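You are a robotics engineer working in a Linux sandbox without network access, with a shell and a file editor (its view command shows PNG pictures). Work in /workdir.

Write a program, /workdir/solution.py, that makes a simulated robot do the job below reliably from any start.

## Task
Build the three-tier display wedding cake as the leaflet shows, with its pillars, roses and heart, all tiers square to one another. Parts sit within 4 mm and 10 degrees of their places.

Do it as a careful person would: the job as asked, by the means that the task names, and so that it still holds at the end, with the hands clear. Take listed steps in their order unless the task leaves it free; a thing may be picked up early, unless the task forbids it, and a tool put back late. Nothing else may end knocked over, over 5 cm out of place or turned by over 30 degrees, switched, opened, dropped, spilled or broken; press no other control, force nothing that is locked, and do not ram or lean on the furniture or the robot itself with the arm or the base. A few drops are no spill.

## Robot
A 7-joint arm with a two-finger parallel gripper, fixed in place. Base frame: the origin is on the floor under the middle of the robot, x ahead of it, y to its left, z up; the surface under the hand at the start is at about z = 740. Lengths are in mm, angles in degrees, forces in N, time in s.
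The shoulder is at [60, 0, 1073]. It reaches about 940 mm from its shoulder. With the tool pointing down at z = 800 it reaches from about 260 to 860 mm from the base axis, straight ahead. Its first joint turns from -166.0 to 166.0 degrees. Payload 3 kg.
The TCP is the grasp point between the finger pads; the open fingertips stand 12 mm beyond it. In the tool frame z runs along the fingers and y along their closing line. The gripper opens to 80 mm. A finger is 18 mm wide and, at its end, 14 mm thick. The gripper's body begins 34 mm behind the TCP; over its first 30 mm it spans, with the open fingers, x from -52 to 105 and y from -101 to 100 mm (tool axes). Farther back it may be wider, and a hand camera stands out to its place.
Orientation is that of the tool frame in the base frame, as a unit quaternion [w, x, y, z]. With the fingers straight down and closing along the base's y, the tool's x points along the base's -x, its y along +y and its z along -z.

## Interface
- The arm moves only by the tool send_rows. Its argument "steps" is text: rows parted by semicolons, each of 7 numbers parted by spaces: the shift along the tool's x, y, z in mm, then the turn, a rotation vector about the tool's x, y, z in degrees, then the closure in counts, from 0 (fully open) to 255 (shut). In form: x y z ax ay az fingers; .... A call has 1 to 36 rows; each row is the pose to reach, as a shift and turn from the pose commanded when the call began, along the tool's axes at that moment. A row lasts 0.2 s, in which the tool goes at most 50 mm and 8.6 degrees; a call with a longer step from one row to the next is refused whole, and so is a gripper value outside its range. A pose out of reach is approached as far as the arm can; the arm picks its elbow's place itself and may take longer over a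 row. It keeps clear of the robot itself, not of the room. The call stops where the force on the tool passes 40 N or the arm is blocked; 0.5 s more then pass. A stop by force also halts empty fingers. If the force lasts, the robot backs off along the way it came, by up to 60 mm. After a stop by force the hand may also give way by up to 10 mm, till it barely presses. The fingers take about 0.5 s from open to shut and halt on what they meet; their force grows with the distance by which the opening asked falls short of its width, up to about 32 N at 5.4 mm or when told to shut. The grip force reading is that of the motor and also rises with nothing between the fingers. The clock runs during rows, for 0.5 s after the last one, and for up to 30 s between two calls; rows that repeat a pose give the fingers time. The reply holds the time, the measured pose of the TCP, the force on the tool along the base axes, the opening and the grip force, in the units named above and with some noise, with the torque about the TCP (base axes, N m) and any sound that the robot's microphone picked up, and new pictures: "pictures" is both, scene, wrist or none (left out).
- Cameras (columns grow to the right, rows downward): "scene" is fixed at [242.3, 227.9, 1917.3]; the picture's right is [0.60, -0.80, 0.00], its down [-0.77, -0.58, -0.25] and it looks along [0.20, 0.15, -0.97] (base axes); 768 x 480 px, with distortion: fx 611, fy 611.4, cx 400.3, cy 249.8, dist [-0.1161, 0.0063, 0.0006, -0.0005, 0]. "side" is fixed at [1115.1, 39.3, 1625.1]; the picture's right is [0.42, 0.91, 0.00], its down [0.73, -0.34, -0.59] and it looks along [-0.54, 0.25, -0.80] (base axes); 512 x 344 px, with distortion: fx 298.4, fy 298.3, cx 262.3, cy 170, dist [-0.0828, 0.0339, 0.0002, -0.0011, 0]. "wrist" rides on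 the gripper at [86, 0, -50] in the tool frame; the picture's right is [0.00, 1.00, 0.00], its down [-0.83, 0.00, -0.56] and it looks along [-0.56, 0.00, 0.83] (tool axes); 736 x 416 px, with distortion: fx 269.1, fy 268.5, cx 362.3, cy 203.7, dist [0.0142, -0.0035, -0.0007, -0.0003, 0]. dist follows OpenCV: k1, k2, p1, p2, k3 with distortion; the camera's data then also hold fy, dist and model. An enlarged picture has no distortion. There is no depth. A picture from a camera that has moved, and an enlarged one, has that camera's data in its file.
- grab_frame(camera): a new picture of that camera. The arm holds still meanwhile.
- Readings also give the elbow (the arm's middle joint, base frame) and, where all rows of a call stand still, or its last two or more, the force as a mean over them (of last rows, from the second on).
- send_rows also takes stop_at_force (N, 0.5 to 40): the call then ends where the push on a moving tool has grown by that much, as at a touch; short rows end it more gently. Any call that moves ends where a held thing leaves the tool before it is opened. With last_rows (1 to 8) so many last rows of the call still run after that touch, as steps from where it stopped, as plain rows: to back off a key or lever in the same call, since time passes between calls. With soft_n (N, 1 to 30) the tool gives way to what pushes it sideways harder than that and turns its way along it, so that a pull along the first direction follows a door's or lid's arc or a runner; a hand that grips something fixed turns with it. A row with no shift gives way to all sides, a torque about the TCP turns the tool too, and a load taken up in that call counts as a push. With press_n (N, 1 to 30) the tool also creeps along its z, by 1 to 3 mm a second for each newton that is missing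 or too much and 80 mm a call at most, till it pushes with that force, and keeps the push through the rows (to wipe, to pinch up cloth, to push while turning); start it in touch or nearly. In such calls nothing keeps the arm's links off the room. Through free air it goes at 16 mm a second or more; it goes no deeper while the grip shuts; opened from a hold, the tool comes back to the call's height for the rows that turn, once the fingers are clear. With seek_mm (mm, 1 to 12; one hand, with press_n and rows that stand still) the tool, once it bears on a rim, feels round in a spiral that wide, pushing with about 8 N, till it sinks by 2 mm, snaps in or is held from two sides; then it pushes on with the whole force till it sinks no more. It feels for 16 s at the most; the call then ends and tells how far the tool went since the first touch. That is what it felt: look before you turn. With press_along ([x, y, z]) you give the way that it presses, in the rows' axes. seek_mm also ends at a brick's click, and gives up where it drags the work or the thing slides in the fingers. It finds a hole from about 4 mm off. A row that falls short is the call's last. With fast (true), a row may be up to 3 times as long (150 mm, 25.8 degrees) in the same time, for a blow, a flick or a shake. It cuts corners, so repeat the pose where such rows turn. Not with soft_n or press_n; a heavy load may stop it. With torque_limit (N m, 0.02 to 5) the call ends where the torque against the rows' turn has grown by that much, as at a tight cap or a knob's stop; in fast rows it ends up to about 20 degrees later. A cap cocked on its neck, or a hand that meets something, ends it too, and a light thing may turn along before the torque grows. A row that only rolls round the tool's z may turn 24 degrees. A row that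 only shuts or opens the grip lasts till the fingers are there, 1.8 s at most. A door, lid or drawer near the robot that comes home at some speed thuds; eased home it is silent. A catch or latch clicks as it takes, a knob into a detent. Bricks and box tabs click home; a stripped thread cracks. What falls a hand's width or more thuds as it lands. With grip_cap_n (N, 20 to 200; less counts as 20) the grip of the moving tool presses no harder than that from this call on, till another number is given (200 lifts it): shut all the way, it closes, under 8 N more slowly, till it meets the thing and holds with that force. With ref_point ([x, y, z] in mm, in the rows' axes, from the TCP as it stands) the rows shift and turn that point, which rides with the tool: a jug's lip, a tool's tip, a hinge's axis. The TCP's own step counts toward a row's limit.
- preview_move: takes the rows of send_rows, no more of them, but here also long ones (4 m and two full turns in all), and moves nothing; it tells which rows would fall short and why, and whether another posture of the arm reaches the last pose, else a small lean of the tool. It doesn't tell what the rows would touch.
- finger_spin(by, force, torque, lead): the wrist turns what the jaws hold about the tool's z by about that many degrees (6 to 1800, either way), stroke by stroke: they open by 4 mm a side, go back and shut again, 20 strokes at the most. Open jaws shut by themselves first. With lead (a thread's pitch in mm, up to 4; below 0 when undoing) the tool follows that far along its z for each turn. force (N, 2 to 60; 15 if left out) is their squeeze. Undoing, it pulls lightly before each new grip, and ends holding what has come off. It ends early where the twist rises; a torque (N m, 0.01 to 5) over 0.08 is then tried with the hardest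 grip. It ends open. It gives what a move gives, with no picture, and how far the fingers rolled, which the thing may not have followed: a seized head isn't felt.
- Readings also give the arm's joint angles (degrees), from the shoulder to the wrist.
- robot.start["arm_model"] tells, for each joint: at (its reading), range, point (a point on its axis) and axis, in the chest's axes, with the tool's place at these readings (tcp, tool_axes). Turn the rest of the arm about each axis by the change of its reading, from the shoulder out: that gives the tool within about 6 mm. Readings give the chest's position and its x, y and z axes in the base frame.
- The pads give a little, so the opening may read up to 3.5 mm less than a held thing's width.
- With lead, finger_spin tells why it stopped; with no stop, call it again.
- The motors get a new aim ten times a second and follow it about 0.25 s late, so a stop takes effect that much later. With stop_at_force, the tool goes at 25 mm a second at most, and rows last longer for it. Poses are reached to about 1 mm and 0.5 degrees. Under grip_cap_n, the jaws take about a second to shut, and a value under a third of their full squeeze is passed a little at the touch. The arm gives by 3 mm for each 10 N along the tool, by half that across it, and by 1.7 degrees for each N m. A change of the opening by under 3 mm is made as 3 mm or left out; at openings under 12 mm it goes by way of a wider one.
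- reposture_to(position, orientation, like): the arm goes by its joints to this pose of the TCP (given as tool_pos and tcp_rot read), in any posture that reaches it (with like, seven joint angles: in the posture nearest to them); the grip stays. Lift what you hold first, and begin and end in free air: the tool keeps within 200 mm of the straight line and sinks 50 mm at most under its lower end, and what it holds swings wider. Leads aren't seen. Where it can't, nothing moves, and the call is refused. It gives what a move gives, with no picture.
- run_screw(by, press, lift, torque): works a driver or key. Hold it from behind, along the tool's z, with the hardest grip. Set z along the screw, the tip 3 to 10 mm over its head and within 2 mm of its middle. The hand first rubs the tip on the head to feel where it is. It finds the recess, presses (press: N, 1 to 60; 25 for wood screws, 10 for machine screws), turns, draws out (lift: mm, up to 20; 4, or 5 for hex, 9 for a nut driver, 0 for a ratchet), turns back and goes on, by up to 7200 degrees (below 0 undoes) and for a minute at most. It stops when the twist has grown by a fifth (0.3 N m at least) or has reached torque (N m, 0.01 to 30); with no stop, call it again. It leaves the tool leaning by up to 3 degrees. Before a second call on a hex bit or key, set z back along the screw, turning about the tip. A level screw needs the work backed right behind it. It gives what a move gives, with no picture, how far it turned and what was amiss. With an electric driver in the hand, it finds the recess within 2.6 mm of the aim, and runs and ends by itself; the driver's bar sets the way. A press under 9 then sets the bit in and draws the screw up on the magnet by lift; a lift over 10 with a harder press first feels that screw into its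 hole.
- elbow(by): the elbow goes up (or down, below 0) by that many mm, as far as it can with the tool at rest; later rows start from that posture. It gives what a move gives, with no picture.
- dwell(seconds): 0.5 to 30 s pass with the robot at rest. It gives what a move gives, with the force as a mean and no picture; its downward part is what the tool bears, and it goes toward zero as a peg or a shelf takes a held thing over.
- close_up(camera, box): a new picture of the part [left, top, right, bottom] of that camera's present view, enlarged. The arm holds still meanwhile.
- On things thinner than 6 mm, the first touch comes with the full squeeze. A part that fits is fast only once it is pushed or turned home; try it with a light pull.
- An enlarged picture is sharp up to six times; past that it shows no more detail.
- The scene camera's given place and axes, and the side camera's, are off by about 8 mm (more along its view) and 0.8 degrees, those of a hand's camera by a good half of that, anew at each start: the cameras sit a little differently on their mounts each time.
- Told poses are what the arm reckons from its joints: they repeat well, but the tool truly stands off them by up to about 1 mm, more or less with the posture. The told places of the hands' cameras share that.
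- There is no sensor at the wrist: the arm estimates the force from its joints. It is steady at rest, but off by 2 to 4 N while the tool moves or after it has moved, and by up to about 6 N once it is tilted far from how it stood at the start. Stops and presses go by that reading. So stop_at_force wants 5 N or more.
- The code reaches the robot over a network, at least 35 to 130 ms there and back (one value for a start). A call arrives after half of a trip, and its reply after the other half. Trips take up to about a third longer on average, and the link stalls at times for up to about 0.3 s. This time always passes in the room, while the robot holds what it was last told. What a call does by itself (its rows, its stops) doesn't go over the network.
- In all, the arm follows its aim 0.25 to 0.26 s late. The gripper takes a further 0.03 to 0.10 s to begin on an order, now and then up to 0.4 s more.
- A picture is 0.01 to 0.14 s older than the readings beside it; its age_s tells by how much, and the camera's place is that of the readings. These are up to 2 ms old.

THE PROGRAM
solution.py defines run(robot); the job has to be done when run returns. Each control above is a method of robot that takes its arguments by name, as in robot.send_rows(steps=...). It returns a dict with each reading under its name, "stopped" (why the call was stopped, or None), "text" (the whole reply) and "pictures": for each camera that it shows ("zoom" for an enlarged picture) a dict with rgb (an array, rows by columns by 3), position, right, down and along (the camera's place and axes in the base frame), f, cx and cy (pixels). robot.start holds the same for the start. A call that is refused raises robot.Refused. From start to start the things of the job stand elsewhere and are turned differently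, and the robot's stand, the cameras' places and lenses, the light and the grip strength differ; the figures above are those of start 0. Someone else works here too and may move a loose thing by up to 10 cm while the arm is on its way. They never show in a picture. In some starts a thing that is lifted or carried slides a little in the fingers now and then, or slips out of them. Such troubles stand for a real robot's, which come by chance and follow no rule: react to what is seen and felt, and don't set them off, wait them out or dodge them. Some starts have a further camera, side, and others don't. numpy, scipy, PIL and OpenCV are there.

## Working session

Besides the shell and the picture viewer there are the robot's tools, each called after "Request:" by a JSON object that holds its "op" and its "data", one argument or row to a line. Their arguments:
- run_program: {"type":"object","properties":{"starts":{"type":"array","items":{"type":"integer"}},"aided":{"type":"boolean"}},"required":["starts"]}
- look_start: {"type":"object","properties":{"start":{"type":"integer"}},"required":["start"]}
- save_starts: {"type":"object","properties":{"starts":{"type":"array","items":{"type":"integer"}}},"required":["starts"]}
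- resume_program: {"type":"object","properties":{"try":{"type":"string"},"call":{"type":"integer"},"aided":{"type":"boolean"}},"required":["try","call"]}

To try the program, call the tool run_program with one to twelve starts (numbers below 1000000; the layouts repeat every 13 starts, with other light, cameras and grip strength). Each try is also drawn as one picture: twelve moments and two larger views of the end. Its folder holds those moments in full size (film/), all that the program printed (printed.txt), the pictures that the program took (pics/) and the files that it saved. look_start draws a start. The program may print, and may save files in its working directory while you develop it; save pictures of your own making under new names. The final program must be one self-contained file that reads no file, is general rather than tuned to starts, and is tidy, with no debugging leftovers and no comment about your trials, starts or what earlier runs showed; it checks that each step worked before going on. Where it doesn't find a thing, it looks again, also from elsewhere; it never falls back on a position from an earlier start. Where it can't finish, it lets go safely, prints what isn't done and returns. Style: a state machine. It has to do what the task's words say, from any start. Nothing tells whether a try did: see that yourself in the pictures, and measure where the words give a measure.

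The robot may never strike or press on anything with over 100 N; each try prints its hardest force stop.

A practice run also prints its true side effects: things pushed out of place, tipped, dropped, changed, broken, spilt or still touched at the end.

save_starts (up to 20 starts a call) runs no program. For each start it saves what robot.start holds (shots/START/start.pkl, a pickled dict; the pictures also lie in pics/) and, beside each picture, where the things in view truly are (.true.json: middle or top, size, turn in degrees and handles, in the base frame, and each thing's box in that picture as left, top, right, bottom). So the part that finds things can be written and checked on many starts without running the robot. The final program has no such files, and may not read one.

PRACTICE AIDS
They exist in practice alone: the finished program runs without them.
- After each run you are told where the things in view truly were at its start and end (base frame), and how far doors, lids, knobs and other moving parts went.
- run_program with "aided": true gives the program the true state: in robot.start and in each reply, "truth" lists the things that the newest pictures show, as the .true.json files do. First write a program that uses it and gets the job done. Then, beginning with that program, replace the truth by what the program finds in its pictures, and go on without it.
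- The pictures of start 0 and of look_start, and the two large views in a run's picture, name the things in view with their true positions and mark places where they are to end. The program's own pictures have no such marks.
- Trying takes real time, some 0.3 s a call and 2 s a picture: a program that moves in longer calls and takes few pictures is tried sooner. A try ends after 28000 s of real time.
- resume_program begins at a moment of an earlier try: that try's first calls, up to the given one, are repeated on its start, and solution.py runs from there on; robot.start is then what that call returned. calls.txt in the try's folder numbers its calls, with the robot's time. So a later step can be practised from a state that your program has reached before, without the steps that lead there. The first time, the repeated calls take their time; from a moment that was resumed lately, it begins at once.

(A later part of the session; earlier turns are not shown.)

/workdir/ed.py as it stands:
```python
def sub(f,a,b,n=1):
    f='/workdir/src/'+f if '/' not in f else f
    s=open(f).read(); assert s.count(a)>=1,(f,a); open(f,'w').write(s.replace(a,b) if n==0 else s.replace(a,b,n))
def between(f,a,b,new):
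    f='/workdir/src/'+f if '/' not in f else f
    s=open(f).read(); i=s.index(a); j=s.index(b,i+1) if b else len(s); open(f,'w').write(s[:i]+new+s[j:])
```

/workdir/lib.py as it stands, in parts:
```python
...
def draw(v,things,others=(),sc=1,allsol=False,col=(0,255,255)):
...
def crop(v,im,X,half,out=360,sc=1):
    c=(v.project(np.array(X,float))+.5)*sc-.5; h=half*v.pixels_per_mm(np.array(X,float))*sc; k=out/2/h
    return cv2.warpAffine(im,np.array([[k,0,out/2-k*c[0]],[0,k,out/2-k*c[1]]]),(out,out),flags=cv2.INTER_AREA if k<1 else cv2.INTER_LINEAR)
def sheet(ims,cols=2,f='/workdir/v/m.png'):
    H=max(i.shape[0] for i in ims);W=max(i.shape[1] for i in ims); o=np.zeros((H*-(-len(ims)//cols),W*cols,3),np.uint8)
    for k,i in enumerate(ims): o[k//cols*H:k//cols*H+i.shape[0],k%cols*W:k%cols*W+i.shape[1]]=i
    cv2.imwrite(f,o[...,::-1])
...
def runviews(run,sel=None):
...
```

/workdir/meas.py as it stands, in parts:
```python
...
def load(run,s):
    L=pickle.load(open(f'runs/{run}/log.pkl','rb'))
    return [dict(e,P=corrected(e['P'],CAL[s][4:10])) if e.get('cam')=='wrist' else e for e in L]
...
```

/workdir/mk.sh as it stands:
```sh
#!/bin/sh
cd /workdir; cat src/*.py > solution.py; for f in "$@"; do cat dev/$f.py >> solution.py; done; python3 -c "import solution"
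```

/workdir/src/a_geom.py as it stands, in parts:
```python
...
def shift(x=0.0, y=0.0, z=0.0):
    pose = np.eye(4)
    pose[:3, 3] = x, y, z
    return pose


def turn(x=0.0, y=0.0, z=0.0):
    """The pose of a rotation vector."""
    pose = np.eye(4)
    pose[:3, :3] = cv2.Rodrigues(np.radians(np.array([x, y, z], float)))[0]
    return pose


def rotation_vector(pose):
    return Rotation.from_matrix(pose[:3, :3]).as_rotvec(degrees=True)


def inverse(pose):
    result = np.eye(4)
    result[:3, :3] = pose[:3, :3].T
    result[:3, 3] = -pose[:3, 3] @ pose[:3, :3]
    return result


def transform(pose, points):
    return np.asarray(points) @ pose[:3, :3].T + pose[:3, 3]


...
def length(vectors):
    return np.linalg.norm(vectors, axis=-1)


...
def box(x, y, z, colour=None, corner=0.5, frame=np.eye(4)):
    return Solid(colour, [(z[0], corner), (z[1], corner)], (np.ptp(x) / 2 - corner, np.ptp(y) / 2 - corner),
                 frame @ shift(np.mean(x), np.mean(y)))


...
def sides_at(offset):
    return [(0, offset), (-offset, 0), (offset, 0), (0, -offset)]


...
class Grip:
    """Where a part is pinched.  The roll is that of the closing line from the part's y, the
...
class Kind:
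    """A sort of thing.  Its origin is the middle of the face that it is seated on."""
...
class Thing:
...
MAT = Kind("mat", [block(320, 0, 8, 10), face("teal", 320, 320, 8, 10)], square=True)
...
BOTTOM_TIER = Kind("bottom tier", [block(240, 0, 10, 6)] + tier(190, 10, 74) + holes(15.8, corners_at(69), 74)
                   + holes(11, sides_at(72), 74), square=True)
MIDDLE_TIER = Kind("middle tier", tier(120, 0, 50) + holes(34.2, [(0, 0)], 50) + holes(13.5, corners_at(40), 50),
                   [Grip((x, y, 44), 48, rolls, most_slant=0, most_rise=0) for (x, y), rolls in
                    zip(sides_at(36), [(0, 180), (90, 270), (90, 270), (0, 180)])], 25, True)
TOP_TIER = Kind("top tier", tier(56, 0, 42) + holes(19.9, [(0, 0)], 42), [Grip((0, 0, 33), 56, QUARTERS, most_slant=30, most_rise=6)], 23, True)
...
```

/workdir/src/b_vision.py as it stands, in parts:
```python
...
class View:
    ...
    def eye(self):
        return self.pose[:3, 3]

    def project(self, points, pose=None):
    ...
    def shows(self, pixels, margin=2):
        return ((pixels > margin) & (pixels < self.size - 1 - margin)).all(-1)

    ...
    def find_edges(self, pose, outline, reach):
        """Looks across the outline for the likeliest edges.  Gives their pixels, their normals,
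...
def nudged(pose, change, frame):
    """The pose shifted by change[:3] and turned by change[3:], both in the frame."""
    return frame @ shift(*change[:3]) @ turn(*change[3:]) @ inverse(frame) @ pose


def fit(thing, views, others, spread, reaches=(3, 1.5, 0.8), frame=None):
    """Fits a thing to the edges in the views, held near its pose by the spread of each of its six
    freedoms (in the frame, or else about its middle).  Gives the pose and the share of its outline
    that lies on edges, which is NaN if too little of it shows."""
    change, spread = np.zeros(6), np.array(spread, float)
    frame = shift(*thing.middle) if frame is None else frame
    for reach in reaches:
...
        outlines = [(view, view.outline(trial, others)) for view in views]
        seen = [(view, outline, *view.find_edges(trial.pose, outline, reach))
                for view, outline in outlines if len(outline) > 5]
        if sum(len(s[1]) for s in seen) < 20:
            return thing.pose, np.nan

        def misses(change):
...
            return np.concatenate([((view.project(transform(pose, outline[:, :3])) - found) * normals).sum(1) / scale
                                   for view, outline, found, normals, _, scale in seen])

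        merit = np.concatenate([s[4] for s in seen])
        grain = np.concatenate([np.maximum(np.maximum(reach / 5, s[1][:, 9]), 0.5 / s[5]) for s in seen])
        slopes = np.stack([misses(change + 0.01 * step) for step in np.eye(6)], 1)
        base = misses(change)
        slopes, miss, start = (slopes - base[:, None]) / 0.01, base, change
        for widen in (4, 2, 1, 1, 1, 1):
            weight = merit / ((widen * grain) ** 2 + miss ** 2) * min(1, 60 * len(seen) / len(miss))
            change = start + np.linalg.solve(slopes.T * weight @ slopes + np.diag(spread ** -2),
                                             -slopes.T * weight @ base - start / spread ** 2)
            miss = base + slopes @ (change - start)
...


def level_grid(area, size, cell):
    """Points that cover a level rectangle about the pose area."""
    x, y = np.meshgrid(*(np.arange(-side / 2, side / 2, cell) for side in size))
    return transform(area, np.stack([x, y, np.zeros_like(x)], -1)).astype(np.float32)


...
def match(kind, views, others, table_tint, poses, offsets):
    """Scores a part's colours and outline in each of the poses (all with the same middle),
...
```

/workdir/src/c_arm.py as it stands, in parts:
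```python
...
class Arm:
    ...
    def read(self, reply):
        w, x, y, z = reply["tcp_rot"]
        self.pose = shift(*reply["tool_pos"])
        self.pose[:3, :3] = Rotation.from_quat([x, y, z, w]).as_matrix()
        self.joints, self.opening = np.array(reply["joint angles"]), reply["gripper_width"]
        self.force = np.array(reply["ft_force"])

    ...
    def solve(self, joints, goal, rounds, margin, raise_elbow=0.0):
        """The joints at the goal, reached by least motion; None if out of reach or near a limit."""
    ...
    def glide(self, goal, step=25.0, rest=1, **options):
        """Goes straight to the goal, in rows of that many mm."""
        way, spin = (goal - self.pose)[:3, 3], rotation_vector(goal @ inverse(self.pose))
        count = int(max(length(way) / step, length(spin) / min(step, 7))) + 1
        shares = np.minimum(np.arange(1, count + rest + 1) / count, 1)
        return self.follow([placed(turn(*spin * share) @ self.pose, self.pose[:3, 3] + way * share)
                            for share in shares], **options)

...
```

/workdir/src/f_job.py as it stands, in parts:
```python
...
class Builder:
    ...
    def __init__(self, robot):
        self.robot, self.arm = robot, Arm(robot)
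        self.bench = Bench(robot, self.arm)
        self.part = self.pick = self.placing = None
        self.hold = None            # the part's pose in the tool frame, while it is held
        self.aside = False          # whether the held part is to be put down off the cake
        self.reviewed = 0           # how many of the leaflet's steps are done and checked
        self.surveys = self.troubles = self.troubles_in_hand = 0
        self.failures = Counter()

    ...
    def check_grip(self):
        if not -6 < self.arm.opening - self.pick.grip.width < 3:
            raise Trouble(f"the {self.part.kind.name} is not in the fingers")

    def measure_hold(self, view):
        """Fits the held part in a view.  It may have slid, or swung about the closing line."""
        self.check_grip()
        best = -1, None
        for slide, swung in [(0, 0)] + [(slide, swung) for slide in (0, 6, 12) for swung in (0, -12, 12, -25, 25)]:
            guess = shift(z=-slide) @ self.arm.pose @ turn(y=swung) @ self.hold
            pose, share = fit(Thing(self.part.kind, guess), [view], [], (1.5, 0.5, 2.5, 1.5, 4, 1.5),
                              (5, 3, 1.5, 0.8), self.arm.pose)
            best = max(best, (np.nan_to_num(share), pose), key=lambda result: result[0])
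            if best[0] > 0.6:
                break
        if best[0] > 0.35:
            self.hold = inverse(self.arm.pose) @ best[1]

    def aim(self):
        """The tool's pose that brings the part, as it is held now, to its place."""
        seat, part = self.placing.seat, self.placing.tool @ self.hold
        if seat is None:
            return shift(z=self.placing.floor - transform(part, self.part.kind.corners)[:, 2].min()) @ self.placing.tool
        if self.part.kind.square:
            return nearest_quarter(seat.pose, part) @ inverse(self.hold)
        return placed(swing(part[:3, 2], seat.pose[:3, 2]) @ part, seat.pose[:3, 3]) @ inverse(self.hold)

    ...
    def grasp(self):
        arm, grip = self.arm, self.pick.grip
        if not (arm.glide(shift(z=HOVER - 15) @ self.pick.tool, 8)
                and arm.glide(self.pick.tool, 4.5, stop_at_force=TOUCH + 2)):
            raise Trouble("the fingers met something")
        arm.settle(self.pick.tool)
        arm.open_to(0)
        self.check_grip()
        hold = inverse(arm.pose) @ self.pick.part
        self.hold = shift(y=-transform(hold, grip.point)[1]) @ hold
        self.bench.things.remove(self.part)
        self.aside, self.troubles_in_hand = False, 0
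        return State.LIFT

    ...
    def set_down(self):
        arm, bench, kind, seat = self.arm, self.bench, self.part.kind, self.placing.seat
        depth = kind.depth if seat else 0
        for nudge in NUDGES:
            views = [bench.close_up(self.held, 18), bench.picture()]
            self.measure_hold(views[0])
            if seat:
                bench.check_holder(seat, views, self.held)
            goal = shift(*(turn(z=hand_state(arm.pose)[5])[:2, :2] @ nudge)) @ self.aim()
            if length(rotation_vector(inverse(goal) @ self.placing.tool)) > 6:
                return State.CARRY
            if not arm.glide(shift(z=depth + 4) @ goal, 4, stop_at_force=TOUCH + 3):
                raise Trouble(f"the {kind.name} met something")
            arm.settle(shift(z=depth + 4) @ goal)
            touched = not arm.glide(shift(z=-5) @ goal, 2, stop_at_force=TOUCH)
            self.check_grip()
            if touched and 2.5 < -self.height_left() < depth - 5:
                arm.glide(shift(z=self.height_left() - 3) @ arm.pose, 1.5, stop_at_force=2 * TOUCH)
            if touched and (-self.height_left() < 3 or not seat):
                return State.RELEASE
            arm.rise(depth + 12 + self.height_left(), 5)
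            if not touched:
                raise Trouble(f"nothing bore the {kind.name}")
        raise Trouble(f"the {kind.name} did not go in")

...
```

View /workdir/v/m.png

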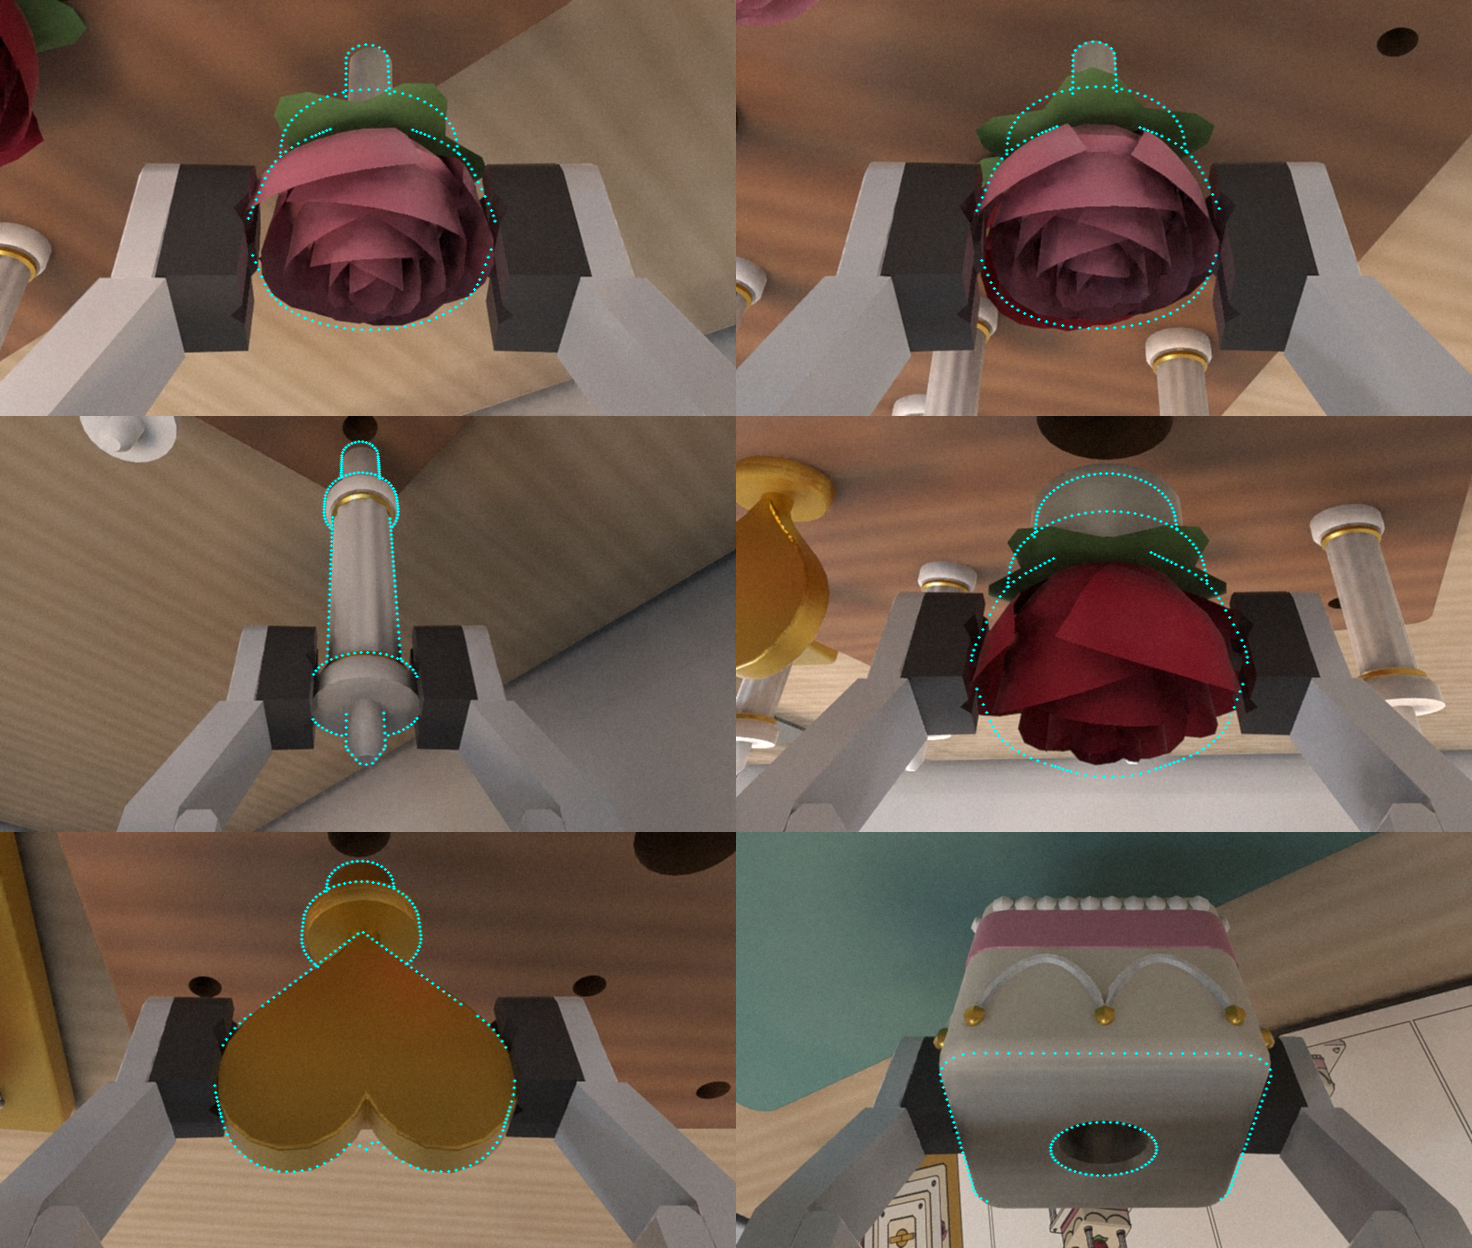

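```bash
cd /workdir && python3 - <<'EOF'
from ed import *
between('b_vision.py','def fit(thing','def level_grid','''def fit(thing, views, others, spread, reaches=(3, 1.5, 0.8), frame=None):
    """Fits a thing to the edges in the views, held near its pose by the spread of each of its six
    freedoms (in the frame, or else about its middle); a seventh lets rough outlines swell or shrink.
    Gives the pose and the share of its outline that lies on edges, NaN if too little of it shows."""
    change, spread = np.zeros(7), np.r_[spread, 1.0]
    frame = shift(*thing.middle) if frame is None else frame
    for reach in reaches:
        trial = Thing(thing.kind, nudged(thing.pose, change, frame))
        outlines = [(view, view.outline(trial, others)) for view in views]
        seen = [(view, outline, *view.find_edges(trial.pose, outline, reach))
                for view, outline in outlines if len(outline) > 5]
        if sum(len(s[1]) for s in seen) < 20:
            return thing.pose, np.nan

        def misses(change):
            pose = nudged(thing.pose, change, frame)
            return np.concatenate([((view.project(transform(pose, outline[:, :3])) - found) * normals).sum(1) / scale
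                                   + change[6] * (outline[:, 9] > 0)
                                   for view, outline, found, normals, _, scale in seen])

        merit = np.concatenate([s[4] for s in seen])
        grain = np.concatenate([np.maximum(np.maximum(reach / 5, s[1][:, 9]), 0.5 / s[5]) for s in seen])
        miss = base = misses(change)
        slopes, start = np.stack([(misses(change + 0.01 * step) - base) / 0.01 for step in np.eye(7)], 1), change
        for widen in (4, 2, 1, 1, 1, 1):
            weight = merit / ((widen * grain) ** 2 + miss ** 2) * min(1, 60 * len(seen) / len(miss))
            change = start + np.linalg.solve(slopes.T * weight @ slopes + np.diag(spread ** -2),
                                             -slopes.T * weight @ base - start / spread ** 2)
            miss = base + slopes @ (change - start)
    return nudged(thing.pose, change, frame), float(np.mean((merit > 0.2) & (abs(miss) < 2.5 * grain)))


''')
sub('b_vision.py','turn(*change[3:]) @ inverse(frame)','turn(*change[3:6]) @ inverse(frame)')
between('f_job.py','    def measure_hold(','    def aim(','''    def measure_hold(self, view):
        """Fits the held part in a view.  It may have slid, or swung about the closing line."""
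        self.check_grip()
        tool, best = self.arm.pose, (0.35, None)
        for slide, swung in product((0, 6, 12), (0, -12, 12, -25, 25)):
            guess = shift(z=-slide) @ tool @ turn(y=swung) @ self.settled_hold
            pose, share = fit(Thing(self.part.kind, guess), [view], [], (0.4, 1, 1, 1, 2, 1), (5, 3, 1.5, 0.8), tool)
            best = max(best, (np.nan_to_num(share) - slide / 200 - abs(swung) / 400, pose), key=lambda result: result[0])
            if best[0] > 0.8:
                break
        if best[1] is not None:
            self.hold = inverse(tool) @ best[1]
            if length((self.hold - self.settled_hold)[:3, 3]) > 2.5:
                self.settled_hold = self.hold

''')
sub('f_job.py','''        self.hold = shift(y=-transform(hold, grip.point)[1]) @ hold
''','''        self.hold = self.settled_hold = shift(y=-transform(hold, grip.point)[1]) @ hold
''')
sub('f_job.py','''        self.aside = False   ''','''        self.settled_hold = None    # the same, as of the grasp or the last slide
        self.aside = False   ''')
sub('f_job.py','arm.glide(shift(z=-5) @ goal','arm.glide(shift(z=-8) @ goal')
sub('a_geom.py','''[Grip((x, y, 44), 48, rolls, most_slant=0, most_rise=0) for (x, y), rolls in
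                    zip(sides_at(36),''','''[Grip((x, y, 44), 45, rolls, most_slant=0, most_rise=0) for (x, y), rolls in
                    zip(sides_at(38),''')
EOF
sed -i 's/dbg(.STOP.,n,r\[.stopped.\],/dbg("STOP",n,r["stopped"][:70],/' dev/log.py
cat > sm.py <<'EOF'
import sys,re,glob
for run in sys.argv[1:]:
  for d in sorted(glob.glob(f'/workdir/runs/{run}*')):
    L=open(d+'/debug.txt').read().split('\n'); out=[]; cur=''
    for l in L:
        tag=l[:l.find(' cpu')]+']' if l.startswith('[') else ''; b=l[l.find(']')+1:].strip()
        if b.startswith('== locate'): m=re.match(r'== locate <(.*?) \[.*tilt (\S+)>',b); out.append(' '+''.join(w[0] for w in m[1].split())+('/%d'%float(m[2]) if float(m[2])>15 else ''))
        elif b.startswith('TROUBLE'): out.append(f' !{tag}{b[16:-1]}!')
        elif b.startswith('placing'): out.append('>rack' if 'rack' in b else '>lay' if 'None' in b else '')
        elif b.startswith('== set_down'): cur=0
        elif b.startswith('STOP') and 'as much as was asked' not in b and 'changed by' not in b: out.append(f' ({tag}{b[15:80]})')
        elif b.startswith('STOP') and cur!='': cur+=1; out.append('*' if cur>1 else '')
        elif b.startswith('== survey'): out.append(' S')
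        elif b.startswith('== '): cur=''
    print(d.split('/')[-1],''.join(out))
EOF
./mk.sh log tr; rm -f debug.txt
```

```text
(no output)
```

Request:
{"op": "run_program", "data": {
  "starts": [0,1,2,4]
}}

```text
start 0: the program ran to its end; ended at 584 s after 262 calls; force stops 0; side effects: none; picture: runs/013_start0/film.png
truly, at the start (base frame, mm): bottom tier middle [491.0, 400.0, 777.0], turned -45.0 degrees; small sugar rose middle [51.0, 635.0, 761.0], turned 63.0 degrees; long pillar middle [251.0, 714.0, 795.0], turned -43.0 degrees; short pillar middle [207.0, 668.0, 790.0], turned -43.0 degrees; small sugar rose middle [345.0, 456.0, 756.0], turned -134.0 degrees; long pillar middle [297.0, 670.0, 795.0], turned -43.0 degrees; short pillar middle [253.0, 624.0, 790.0], turned -43.0 degrees; small sugar rose middle [212.0, 487.0, 773.0], turned -43.0 degrees; long pillar middle [344.0, 626.0, 795.0], turned -43.0 degrees; short pillar middle [300.0, 580.0, 790.0], turned -43.0 degrees; small sugar rose middle [348.0, 347.0, 754.0], turned 46.0 degrees; long pillar middle [390.0, 582.0, 795.0], turned -43.0 degrees; short pillar middle [346.0, 536.0, 790.0], turned -43.0 degrees; large separator plate middle [829.0, 172.0, 763.0], turned -35.0 degrees; middle tier middle [595.0, 135.0, 773.0], turned -35.0 degrees; large sugar rose middle [200.0, 586.0, 779.0], turned -43.0 degrees
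truly, at the end (base frame, mm): bottom tier middle [491.0, 400.0, 777.0], turned -45.0 degrees; small sugar rose middle [405.0, 228.0, 761.0], turned -30.0 degrees; long pillar middle [251.0, 714.0, 795.0], turned -43.0 degrees; short pillar middle [207.0, 668.0, 790.0], turned -43.0 degrees; small sugar rose middle [543.0, 349.0, 815.0], turned 31.0 degrees; long pillar middle [297.0, 670.0, 795.0], turned -43.0 degrees; short pillar middle [253.0, 624.0, 790.0], turned -43.0 degrees; small sugar rose middle [440.0, 450.0, 815.0], turned -59.0 degrees; long pillar middle [344.0, 626.0, 795.0], turned -43.0 degrees; short pillar middle [300.0, 580.0, 790.0], turned -43.0 degrees; small sugar rose middle [441.0, 349.0, 815.0], turned 20.0 degrees; long pillar middle [390.0, 582.0, 795.0], turned -43.0 degrees; short pillar middle [346.0, 536.0, 790.0], turned -43.0 degrees; large separator plate middle [829.0, 172.0, 763.0], turned -35.0 degrees; middle tier middle [595.0, 135.0, 773.0], turned -35.0 degrees; large sugar rose middle [200.0, 586.0, 779.0], turned -43.0 degrees
locate: no free way for the arm
survey: no free way for the arm
survey: no free way for the arm
survey: no free way for the arm
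survey: no free way for the arm
survey: no free way for the arm
survey: no free way for the arm
survey: no free way for the arm
Not done: small rose, long pillar, large plate, middle tier, large rose, short pillar, small plate, top tier, heart

start 1: the program ran to its end; ended at 694 s after 464 calls; force stops 0; side effects: none; picture: runs/013_start1/film.png
truly, at the start (base frame, mm): bottom tier middle [491.0, 314.0, 777.0], turned -46.0 degrees; small sugar rose middle [100.0, 498.0, 773.0], turned 69.0 degrees; long pillar middle [269.0, 652.0, 795.0], turned -45.0 degrees; short pillar middle [223.0, 607.0, 790.0], turned -45.0 degrees; small sugar rose middle [73.0, 636.0, 757.0], turned 66.0 degrees; long pillar middle [314.0, 607.0, 795.0], turned -45.0 degrees; short pillar middle [269.0, 561.0, 790.0], turned -45.0 degrees; small sugar rose middle [123.0, 396.0, 761.0], turned -42.0 degrees; long pillar middle [359.0, 561.0, 795.0], turned -45.0 degrees; short pillar middle [314.0, 516.0, 790.0], turned -45.0 degrees; small sugar rose middle [272.0, 333.0, 773.0], turned -100.0 degrees; long pillar middle [404.0, 516.0, 795.0], turned -45.0 degrees; short pillar middle [359.0, 471.0, 790.0], turned -45.0 degrees; large separator plate middle [804.0, 83.0, 763.0], turned -42.0 degrees; middle tier middle [590.0, 97.0, 773.0], turned -36.0 degrees; large sugar rose middle [214.0, 525.0, 779.0], turned -45.0 degrees
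truly, at the end (base frame, mm): bottom tier middle [491.0, 314.0, 777.0], turned -46.0 degrees; small sugar rose middle [100.0, 498.0, 772.0], turned 70.0 degrees; long pillar middle [269.0, 652.0, 795.0], turned -45.0 degrees; short pillar middle [223.0, 607.0, 790.0], turned -45.0 degrees; small sugar rose middle [550.0, -27.0, 756.0], turned 35.0 degrees; long pillar middle [314.0, 607.0, 795.0], turned -45.0 degrees; short pillar middle [269.0, 561.0, 790.0], turned -45.0 degrees; small sugar rose middle [454.0, 96.0, 761.0], turned -87.0 degrees; long pillar middle [359.0, 561.0, 795.0], turned -45.0 degrees; short pillar middle [314.0, 516.0, 790.0], turned -45.0 degrees; small sugar rose middle [176.0, 401.0, 761.0], turned -151.0 degrees; long pillar middle [404.0, 516.0, 795.0], turned -45.0 degrees; short pillar middle [359.0, 471.0, 790.0], turned -45.0 degrees; large separator plate middle [806.0, 83.0, 763.0], turned -42.0 degrees; middle tier middle [591.0, 95.0, 773.0], turned -36.0 degrees; large sugar rose middle [214.0, 525.0, 779.0], turned -45.0 degrees
set_down: the small rose met something
set_down: the small rose did not go in
set_down: the small rose did not go in
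set_down: the small rose did not go in
set_down: the small rose did not go in
set_down: the small rose did not go in
set_down: the small rose did not go in
Not done: small rose, long pillar, large plate, middle tier, large rose, short pillar, small plate, top tier, heart

start 2: the program ran to its end; ended at 1053 s after 626 calls; force stops 0; side effects: none; picture: runs/013_start2/film.png
truly, at the start (base frame, mm): bottom tier middle [559.0, 413.0, 777.0], turned -36.0 degrees; small sugar rose middle [101.0, 662.0, 757.0], turned 47.0 degrees; long pillar middle [339.0, 723.0, 795.0], turned -45.0 degrees; short pillar middle [294.0, 677.0, 790.0], turned -45.0 degrees; small sugar rose middle [249.0, 542.0, 773.0], turned -45.0 degrees; long pillar middle [385.0, 677.0, 795.0], turned -45.0 degrees; short pillar middle [339.0, 632.0, 790.0], turned -45.0 degrees; small sugar rose middle [294.0, 496.0, 773.0], turned -45.0 degrees; long pillar middle [430.0, 632.0, 795.0], turned -45.0 degrees; short pillar middle [385.0, 587.0, 790.0], turned -45.0 degrees; small sugar rose middle [339.0, 451.0, 773.0], turned -45.0 degrees; long pillar middle [475.0, 587.0, 795.0], turned -45.0 degrees; short pillar middle [430.0, 542.0, 790.0], turned -45.0 degrees; large separator plate middle [868.0, 180.0, 763.0], turned -109.0 degrees; middle tier middle [624.0, 150.0, 773.0], turned -42.0 degrees; large sugar rose middle [285.0, 596.0, 779.0], turned -45.0 degrees
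truly, at the end (base frame, mm): bottom tier middle [559.0, 413.0, 777.0], turned -36.0 degrees; small sugar rose middle [616.0, 370.0, 815.0], turned 159.0 degrees; long pillar middle [462.0, 398.0, 837.0], turned -70.0 degrees; short pillar middle [502.0, 403.0, 950.0], turned -78.0 degrees; small sugar rose middle [601.0, 471.0, 815.0], turned -68.0 degrees; long pillar middle [544.0, 509.0, 837.0], turned -73.0 degrees; short pillar middle [549.0, 469.0, 950.0], turned -72.0 degrees; small sugar rose middle [516.0, 355.0, 815.0], turned -66.0 degrees; long pillar middle [655.0, 428.0, 837.0], turned -66.0 degrees; short pillar middle [613.0, 421.0, 950.0], turned -61.0 degrees; small sugar rose middle [501.0, 455.0, 815.0], turned -47.0 degrees; long pillar middle [573.0, 317.0, 837.0], turned -97.0 degrees; short pillar middle [567.0, 356.0, 950.0], turned -14.0 degrees; large separator plate middle [559.0, 413.0, 891.0], turned -127.0 degrees; middle tier middle [558.0, 412.0, 907.0], turned -36.0 degrees; large sugar rose middle [558.0, 413.0, 939.0], turned -23.0 degrees
locate: no way to take the top tier
survey: no free way for the arm
survey: no free way for the arm
survey: no free way for the arm
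survey: no free way for the arm
survey: no free way for the arm
survey: no free way for the arm
survey: no free way for the arm
Not done: top tier, heart

start 4: the program ran to its end; ended at 1617 s after 796 calls; force stops 0; side effects: none; picture: runs/013_start4/film.png
truly, at the start (base frame, mm): bottom tier middle [563.0, 482.0, 777.0], turned -45.0 degrees; small sugar rose middle [143.0, 589.0, 761.0], turned -89.0 degrees; long pillar middle [339.0, 793.0, 795.0], turned -45.0 degrees; short pillar middle [294.0, 748.0, 790.0], turned -45.0 degrees; small sugar rose middle [249.0, 612.0, 773.0], turned -45.0 degrees; long pillar middle [385.0, 748.0, 795.0], turned -45.0 degrees; short pillar middle [339.0, 703.0, 790.0], turned -45.0 degrees; small sugar rose middle [294.0, 567.0, 773.0], turned -45.0 degrees; long pillar middle [430.0, 703.0, 795.0], turned -45.0 degrees; short pillar middle [385.0, 658.0, 790.0], turned -45.0 degrees; small sugar rose middle [382.0, 435.0, 761.0], turned 150.0 degrees; long pillar middle [475.0, 658.0, 795.0], turned -45.0 degrees; short pillar middle [430.0, 612.0, 790.0], turned -45.0 degrees; large separator plate middle [896.0, 197.0, 763.0], turned -60.0 degrees; middle tier middle [631.0, 215.0, 773.0], turned -2.0 degrees; large sugar rose middle [285.0, 667.0, 779.0], turned -45.0 degrees
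truly, at the end (base frame, mm): bottom tier middle [563.0, 482.0, 777.0], turned -45.0 degrees; small sugar rose middle [614.0, 431.0, 815.0], turned -166.0 degrees; long pillar middle [563.0, 579.0, 837.0], turned -74.0 degrees; short pillar middle [562.0, 537.0, 950.0], turned -66.0 degrees; small sugar rose middle [512.0, 533.0, 815.0], turned -61.0 degrees; long pillar middle [465.0, 482.0, 837.0], turned -67.0 degrees; short pillar middle [505.0, 481.0, 950.0], turned -72.0 degrees; small sugar rose middle [613.0, 533.0, 815.0], turned -66.0 degrees; long pillar middle [563.0, 384.0, 837.0], turned -71.0 degrees; short pillar middle [618.0, 481.0, 950.0], turned -66.0 degrees; small sugar rose middle [512.0, 431.0, 815.0], turned 53.0 degrees; long pillar middle [660.0, 482.0, 837.0], turned -87.0 degrees; short pillar middle [477.0, 371.0, 755.0], turned -26.0 degrees; large separator plate middle [562.0, 481.0, 891.0], turned -45.0 degrees; middle tier middle [562.0, 481.0, 907.0], turned 45.0 degrees; large sugar rose middle [562.0, 480.0, 939.0], turned -50.0 degrees
carry: the arm was stopped on its way
carry: the arm was stopped on its way
carry: the arm was stopped on its way
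survey: no place to look from
survey: no place to look from
survey: no place to look from
survey: no place to look from
survey: no place to look from
Not done: short pillar, small plate, top tier, heart
```

```bash
cd /workdir && cat > dg.sh <<'EOF'
#!/bin/sh
# dg.sh run from to : debug lines between call numbers
awk -v a=$2 -v b=$3 '{n=substr($1,2)+0} n>=a&&n<=b' runs/$1/debug.txt | grep -vE 'confirm ,|^\S+ \S+ \S+ +<' | sed 's/ cpu[0-9]*//; s/  */ /g' | cut -c1-${4:-170}
EOF
chmod +x dg.sh; python3 sm.py 013 | cut -c1-900; ./dg.sh 013_start1 56 135 | grep -v '== [cga]'
```

```text
013_start0  S sr/88>lay sr/75>lay sr/178>lay sr sr/89 sr/88 sr/179 ![247 v74]'no free way for the arm'! S ![249 v74]'no free way for the arm'! S ![251 v74]'no free way for the arm'! S ![253 v74]'no free way for the arm'! S ![255 v74]'no free way for the arm'! S ![257 v74]'no free way for the arm'! S ![259 v74]'no free way for the arm'! S ![261 v74]'no free way for the arm'!
013_start1  S sr/87>lay sr/179>lay ![119 v43]'the small rose met something'!>lay sr/19***** ![210 v65]'the small rose did not go in'!>rack***** ![261 v77]'the small rose did not go in'!>rack***** ![313 v89]'the small rose did not go in'!>rack***** ![360 v101]'the small rose did not go in'!>rack***** ![410 v113]'the small rose did not go in'!>rack***** ![461 v125]'the small rose did not go in'!
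013_start2  S sr/89>lay sr sr sr sr/87 lp lp lp lp lp mt lr sp sp sp sp sp tt ![521 v143]'no way to take the top tier'! S ![538 v149]'no free way for the arm'! S ![553 v155]'no free way for the arm'! S ![567 v161]'no free way for the arm'! S ![582 v167]'no free way for the arm'! S ![596 v173]'no free way for the arm'! S ![611 v179]'no free way for the arm'! S ![625 v185]'no free way for the arm'!
013_start4  S sr/178>lay sr/178>lay sr sr sr/84 sr/179 ([214 v66]stopped in row 3: the held thing left the tool; the commanded pos) ![214 v66]'the arm was stopped on its way'! S sr/178>lay sr/101* lp lp lp lp lp ([445 v129]stopped in row 4: the held thing left the tool; the commanded pos) ![445 v129]'the arm was stopped on its way'! S lp mt lr sp sp sp sp ([641 v185]stopped in row 30: the held thing left the tool; the commanded po) ![641 v185]'the arm was stopped on its way'! S ![665 v194]'no place to look from'! S ![698 v209]'no place to look from'! S ![734 v224]'no place to look from'! S ![771 v239]'no place to look from'! S ![795 v248]'no place to look from'!
[57 v23] find_loose small rose, [v20, v21, v22], .., [ 0.17 -0.19], [ 99.44 496.59 782.36] -> [[100.65 497.98 771.35] yaw 173.9 tilt 9.9, 0.82, 0.95]
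[57 v23] inspect , small rose, [ 99.44 496.59 782.36] -> <small rose [100.65 497.98 771.35] yaw 173.9 tilt 9.9>
[64 v26] find_loose small rose, [v23, v24, v25], .., [ 0.17 -0.19], [121.68 400.33 750.35] -> [[121.11 396.38 760.82] yaw 152.5 tilt 179.0, 0.58, 0.81]
[64 v26] inspect , small rose, [121.68 400.33 750.35] -> <small rose [121.11 396.38 760.82] yaw 152.5 tilt 179.0>
[64 v26] == locate <small rose [ 70.2 637.31 755.72] yaw -15.2 tilt 87.5>
[70 v29] fit small rose [v26, v27, v28] share 0.92 d [-0.03 0.02 -0.12] [ 0.35 -0.72 -0.43]
[70 v29] fit small rose [v26, v27, v28] share 0.90 d [ 0.03 0.08 -0.09] [-0.38 0.09 0.04]
[70 v29] locate , <small rose [ 70.2 637.31 755.72] yaw -15.2 tilt 87.5> -> True
[70 v29] pick [ 86.53 628.74 759.54 12.59 23.97 -27.72] cost 1.8 grip (0, 0, 18.5)
[73 v30] fit small rose [v29] share 0.99 d [ 2.16 -0.4 -0.05] [0.03 0.14 2.02]
[80 v30] opening 31.4 hold [14.37 -0.66 11.74] [-0.87 0.04 -0.5 ]
[80 v30] == lift 
[82 v31] fit small rose [v30] hand share 1.00 d [0.16 1.81 0.71] [-0.92 -0.01 1.49]
[83 v31] placing [565.76 -39.15 760.46 25.75 14.86 -60.33] cost 3.2 None
[83 v31] == set_down 
[85 v33] fit small rose [v31] hand share 1.00 d [0.17 1.62 0.68] [-0.9 -0.01 1.48]
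[87 v33] STOP send_rows stopped in row 3: the force on the tool changed by as much as was aske [565.8, -39.1, 764.5] [1.0, -1.5, 0.7]
[87 v33] left -4.1 [-0.04 -0.05 -4.06] [ 1. -1.5 0.7] 31.4
[87 v33] == release 
[89 v33] == verify 
[98 v36] fit small rose [v33, v34, v35] share 0.57 d [-1.66 0.37 0.28] [-3.6 -2.65 3.08]
[98 v36] fit small rose [v33, v34, v35] share 0.93 d [-0.24 -0.15 -0.89] [-4.99 1.83 2.06]
[98 v36] fit small rose [v33, v34, v35] share 0.78 d [ 0.64 -0.9 -0.37] [-11.2 -6.83 -2.68]
[98 v36] fit small rose [v33, v34, v35] share 0.67 d [0.27 0.63 0.23] [1.64 6.1 4.23]
[98 v36] find_loose small rose, [v33, v34, v35], .., [ 0.17 -0.19], [558.25 -22.94 756.85] -> [[549.84 -25.11 754.98] yaw -121.8 tilt 88.1, 0.73, 0.93]
[98 v36] locate , <small rose [557.75 -22.08 756.85] yaw 32.0 tilt 90.0> -> True
[98 v36] == locate <small rose [121.11 396.38 760.82] yaw 152.5 tilt 179.0>
[106 v39] fit small rose [v36, v37, v38] share 0.85 d [0.27 0.43 0.17] [-1.29 1.14 0.62]
[106 v39] fit small rose [v36, v37, v38] share 0.86 d [ 0.07 0.17 -0.04] [0.33 0.02 1.19]
[106 v39] locate , <small rose [121.11 396.38 760.82] yaw 152.5 tilt 179.0> -> True
[106 v39] pick [121.26 396.28 755. -2.11 0.56 75.19] cost 2.6 grip (0, 0, 15)
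[110 v40] fit small rose [v39] share 0.90 d [-0.51 0.74 0.23] [ 0.16 -0.02 -0.02]
[113 v40] opening 32.2 hold [-0.2 0.05 -5.93] [-0. -0. 1.]
[113 v40] == lift 
[115 v41] fit small rose [v40] hand share 0.98 d [ 0.03 1.79 -0.94] [ 1.05 -0.74 0.03]
[116 v41] placing [453.55 96.14 755.45 0.64 1.36 30.01] cost 6.6 None
[116 v41] == set_down 
[118 v43] fit small rose [v41] hand share 0.99 d [ 0. 2.04 -0.84] [ 1.17 -0.45 0.03]
[119 v43] STOP send_rows stopped in row 5: the force on the tool changed by as much as was aske [453.8, 96.7, 760.5] [1.6, 0.3, 0.3]
[119 v43] TROUBLE Trouble('the small rose met something')
[119 v43] == recover 
[121 v43] placing [453.66 95.9 755.55 0.89 1.18 30.01] cost 6.6 None
[121 v43] == set_down 
[123 v45] fit small rose [v43] hand share 0.98 d [ 0.01 1.88 -1.01] [ 1.15 -0.33 0.03]
[129 v45] STOP send_rows stopped in row 3: the force on the tool changed by as much as was aske [453.8, 95.8, 760.7] [0.1, 0.6, 3.3]
[129 v45] left -5.3 [-0.14 0.1 -5.3 ] [0.1 0.6 3.3] 32.2
[129 v45] == release 
[131 v45] == verify 
```

```bash
cd /workdir && grep -E '<mat|<table|<bottom|<rack' runs/013_start1/debug.txt | head -5 | cut -c1-150; ./dg.sh 013_start1 136 175 | grep -v '== [cga]' | tail -22; cat > t.py <<'EOF'
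from lib import *
V,L=runviews('013_start1',[42,53,52,51])
print(L['cal'][0],L['cal'][1][:3,3],L['cal'][2][:3,3],rotation_vector(L['cal'][2]))
for r in ('013_start0','013_start2','013_start4','012_start3'):
    L=pickle.load(open(f'runs/{r}/log.pkl','rb')); print(L['cal'][0],L['cal'][1][:3,3],L['cal'][2][:3,3],rotation_vector(L['cal'][2]))
sheet([draw(v,[t for t in v.things if t.kind in (MAT,BOTTOM_TIER)],v.things) for v in V],2)
EOF
python3 t.py
```

```text
[37 v14 cpu14] confirm , <rack [270.75 516.14 740.15] yaw -45.2 tilt 0.0>, [v11, v12, v13], [4, 4, 0.15, 0.03, 0.03, 3], [12, 6, 3, 1.50] -> True
[64 v26 cpu40]       <bottom tier [491.47 314.19 740.42] yaw -46.4 tilt 0.0> None
[64 v26 cpu40]       <rack [269.1  516.27 739.53] yaw -45.2 tilt 0.0> None
[137 v48] fit small rose [v45, v46, v47] share 0.83 d [ 0.44 -0.89 -0.29] [-0.39 2.71 -1.21]
[137 v48] fit small rose [v45, v46, v47] share 0.84 d [0.14 0.01 0.08] [ 0.1 -0.07 -0.16]
[137 v48] locate , <small rose [452.91 97.65 762.38] yaw -150.1 tilt 179.9> -> True
[137 v48] == locate <small rose [270.63 335.62 772.52] yaw -47.9 tilt 19.7>
[143 v51] fit small rose [v48, v49, v50] share 0.93 d [-0.17 0.05 -0.11] [-0.45 0.8 0.37]
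[143 v51] fit small rose [v48, v49, v50] share 0.94 d [ 0.07 -0.02 -0.07] [-0.04 0.28 -0.21]
[143 v51] locate , <small rose [270.63 335.62 772.52] yaw -47.9 tilt 19.7> -> True
[143 v51] pick [275.18 331.46 789.8 -0.01 -0.01 -41.6 ] cost 0.4 grip (0, 0, 18.5)
[146 v52] fit small rose [v51] share 0.91 d [ 0.57 -0.38 0.08] [0.13 0.18 0.03]
[153 v52] opening 32.2 hold [ 6.27 0.02 17.22] [-0.34 -0. -0.94]
[153 v52] == lift 
[155 v53] fit small rose [v52] hand share 0.82 d [0.07 1.49 0.49] [-0.49 -0.06 0.16]
[156 v53] placing [439.92 263.19 833.23 9.07 -17.76 28.68] cost 0.5 seat(bottom tier,(0, -72, 74))
[156 v53] == set_down 
[158 v55] fit small rose [v53] hand share 0.83 d [-0.02 1.46 -0.08] [-0.58 -0.42 0.21]
[158 v55] fit bottom tier [v53, v54] share 0.94 d [-0.47 0.94 -0.32] [-0.11 -0.05 -0.32]
[164 v55] STOP send_rows stopped in row 4: the force on the tool changed by as much as was aske [439.1, 264.8, 851.7] [-0.2, -0.7, 0.4]
[167 v57] fit small rose [v55] hand share 0.84 d [0. 1.48 0.13] [-0.46 -0.3 0.16]
[167 v57] fit bottom tier [v55, v56] share 0.92 d [0.03 0.01 0.17] [-0.02 -0.08 0. ]
[173 v57] STOP send_rows stopped in row 5: the force on the tool changed by as much as was aske [438.9, 264.1, 851.7] [-0.2, -0.1, 1.5]
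[ 0.1   1.06 -0.37] [ 86.12   0.01 -50.24] [ 4.61  3.14 -3.7 ] [-0.29 -0.22  0.44]
[ 0.13  0.95 -0.74] [ 86.17  -0.04 -50.84] [ 0.59 -0.65 10.11] [-0.25  0.46  0.29]
[ 1.2  -0.04 -0.26] [ 86.22  -0.06 -49.95] [ 5.25 -0.36 -2.39] [ 0.19 -0.18  0.37]
[ 1.03 -0.64 -0.69] [ 88.61   0.18 -49.04] [ 3.23  9.07 -0.24] [-0.04 -0.06  0.15]
[-0.51 -0.85 -0.28] [ 86.07  -0.12 -50.21] [-2.67 -2.87 -6.15] [ 0.09  0.25 -0.13]
```

View /workdir/v/m.png

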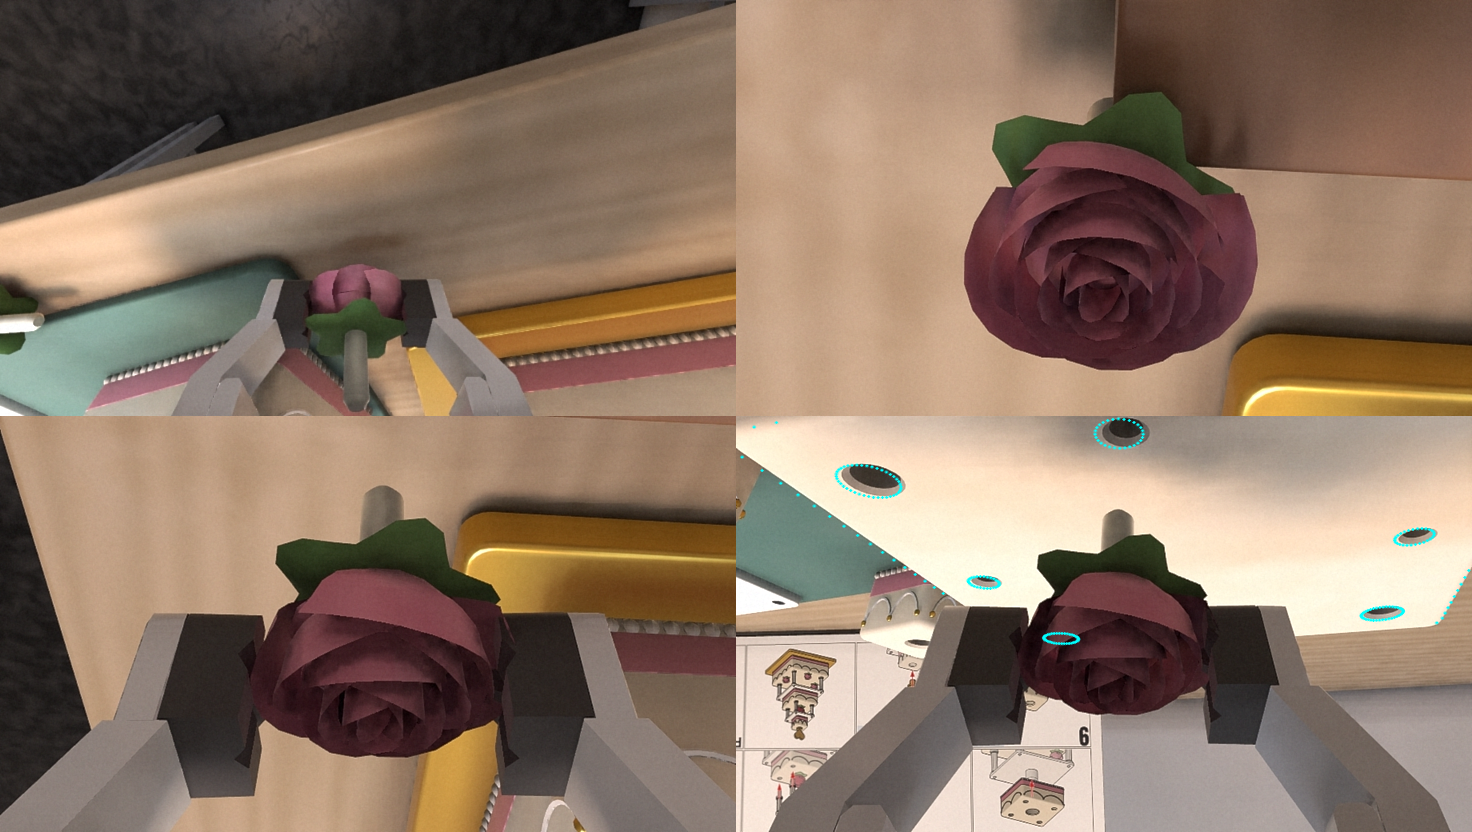

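```bash
cd /workdir && cat > t.py <<'EOF'
from lib import *
def pads(o,x=9,t=9,z=(-6,12)):
    return Kind('pads',[box((-x,x),(o/2,o/2+t),z,'dark',frame=s) for s in (turn(),turn(z=180))])
ims=[]
for r in ('013_start1','013_start4','012_start3'):
    V,L=runviews(r,lambda e:e['tag']=='set_down' and e['f']<400)
    v=V[2]; t=Thing(pads(v.e['opening']),v.e['tool']); im=draw(v,[t],sc=5,allsol=True)
    ims.append(crop(v,im,v.e['tool'][:3,3],36,720,5)[180:560])
    V,L=runviews(r,[1]); v=V[0]; t=Thing(pads(v.e['opening']),v.e['tool']); im=draw(v,[t],sc=5,allsol=True)
    ims.append(crop(v,im,v.e['tool'][:3,3],60,720,5)[180:560]); print(v.e['opening'])
sheet(ims,2)
EOF
python3 t.py
```

```text
79.9
79.9
80.0
```

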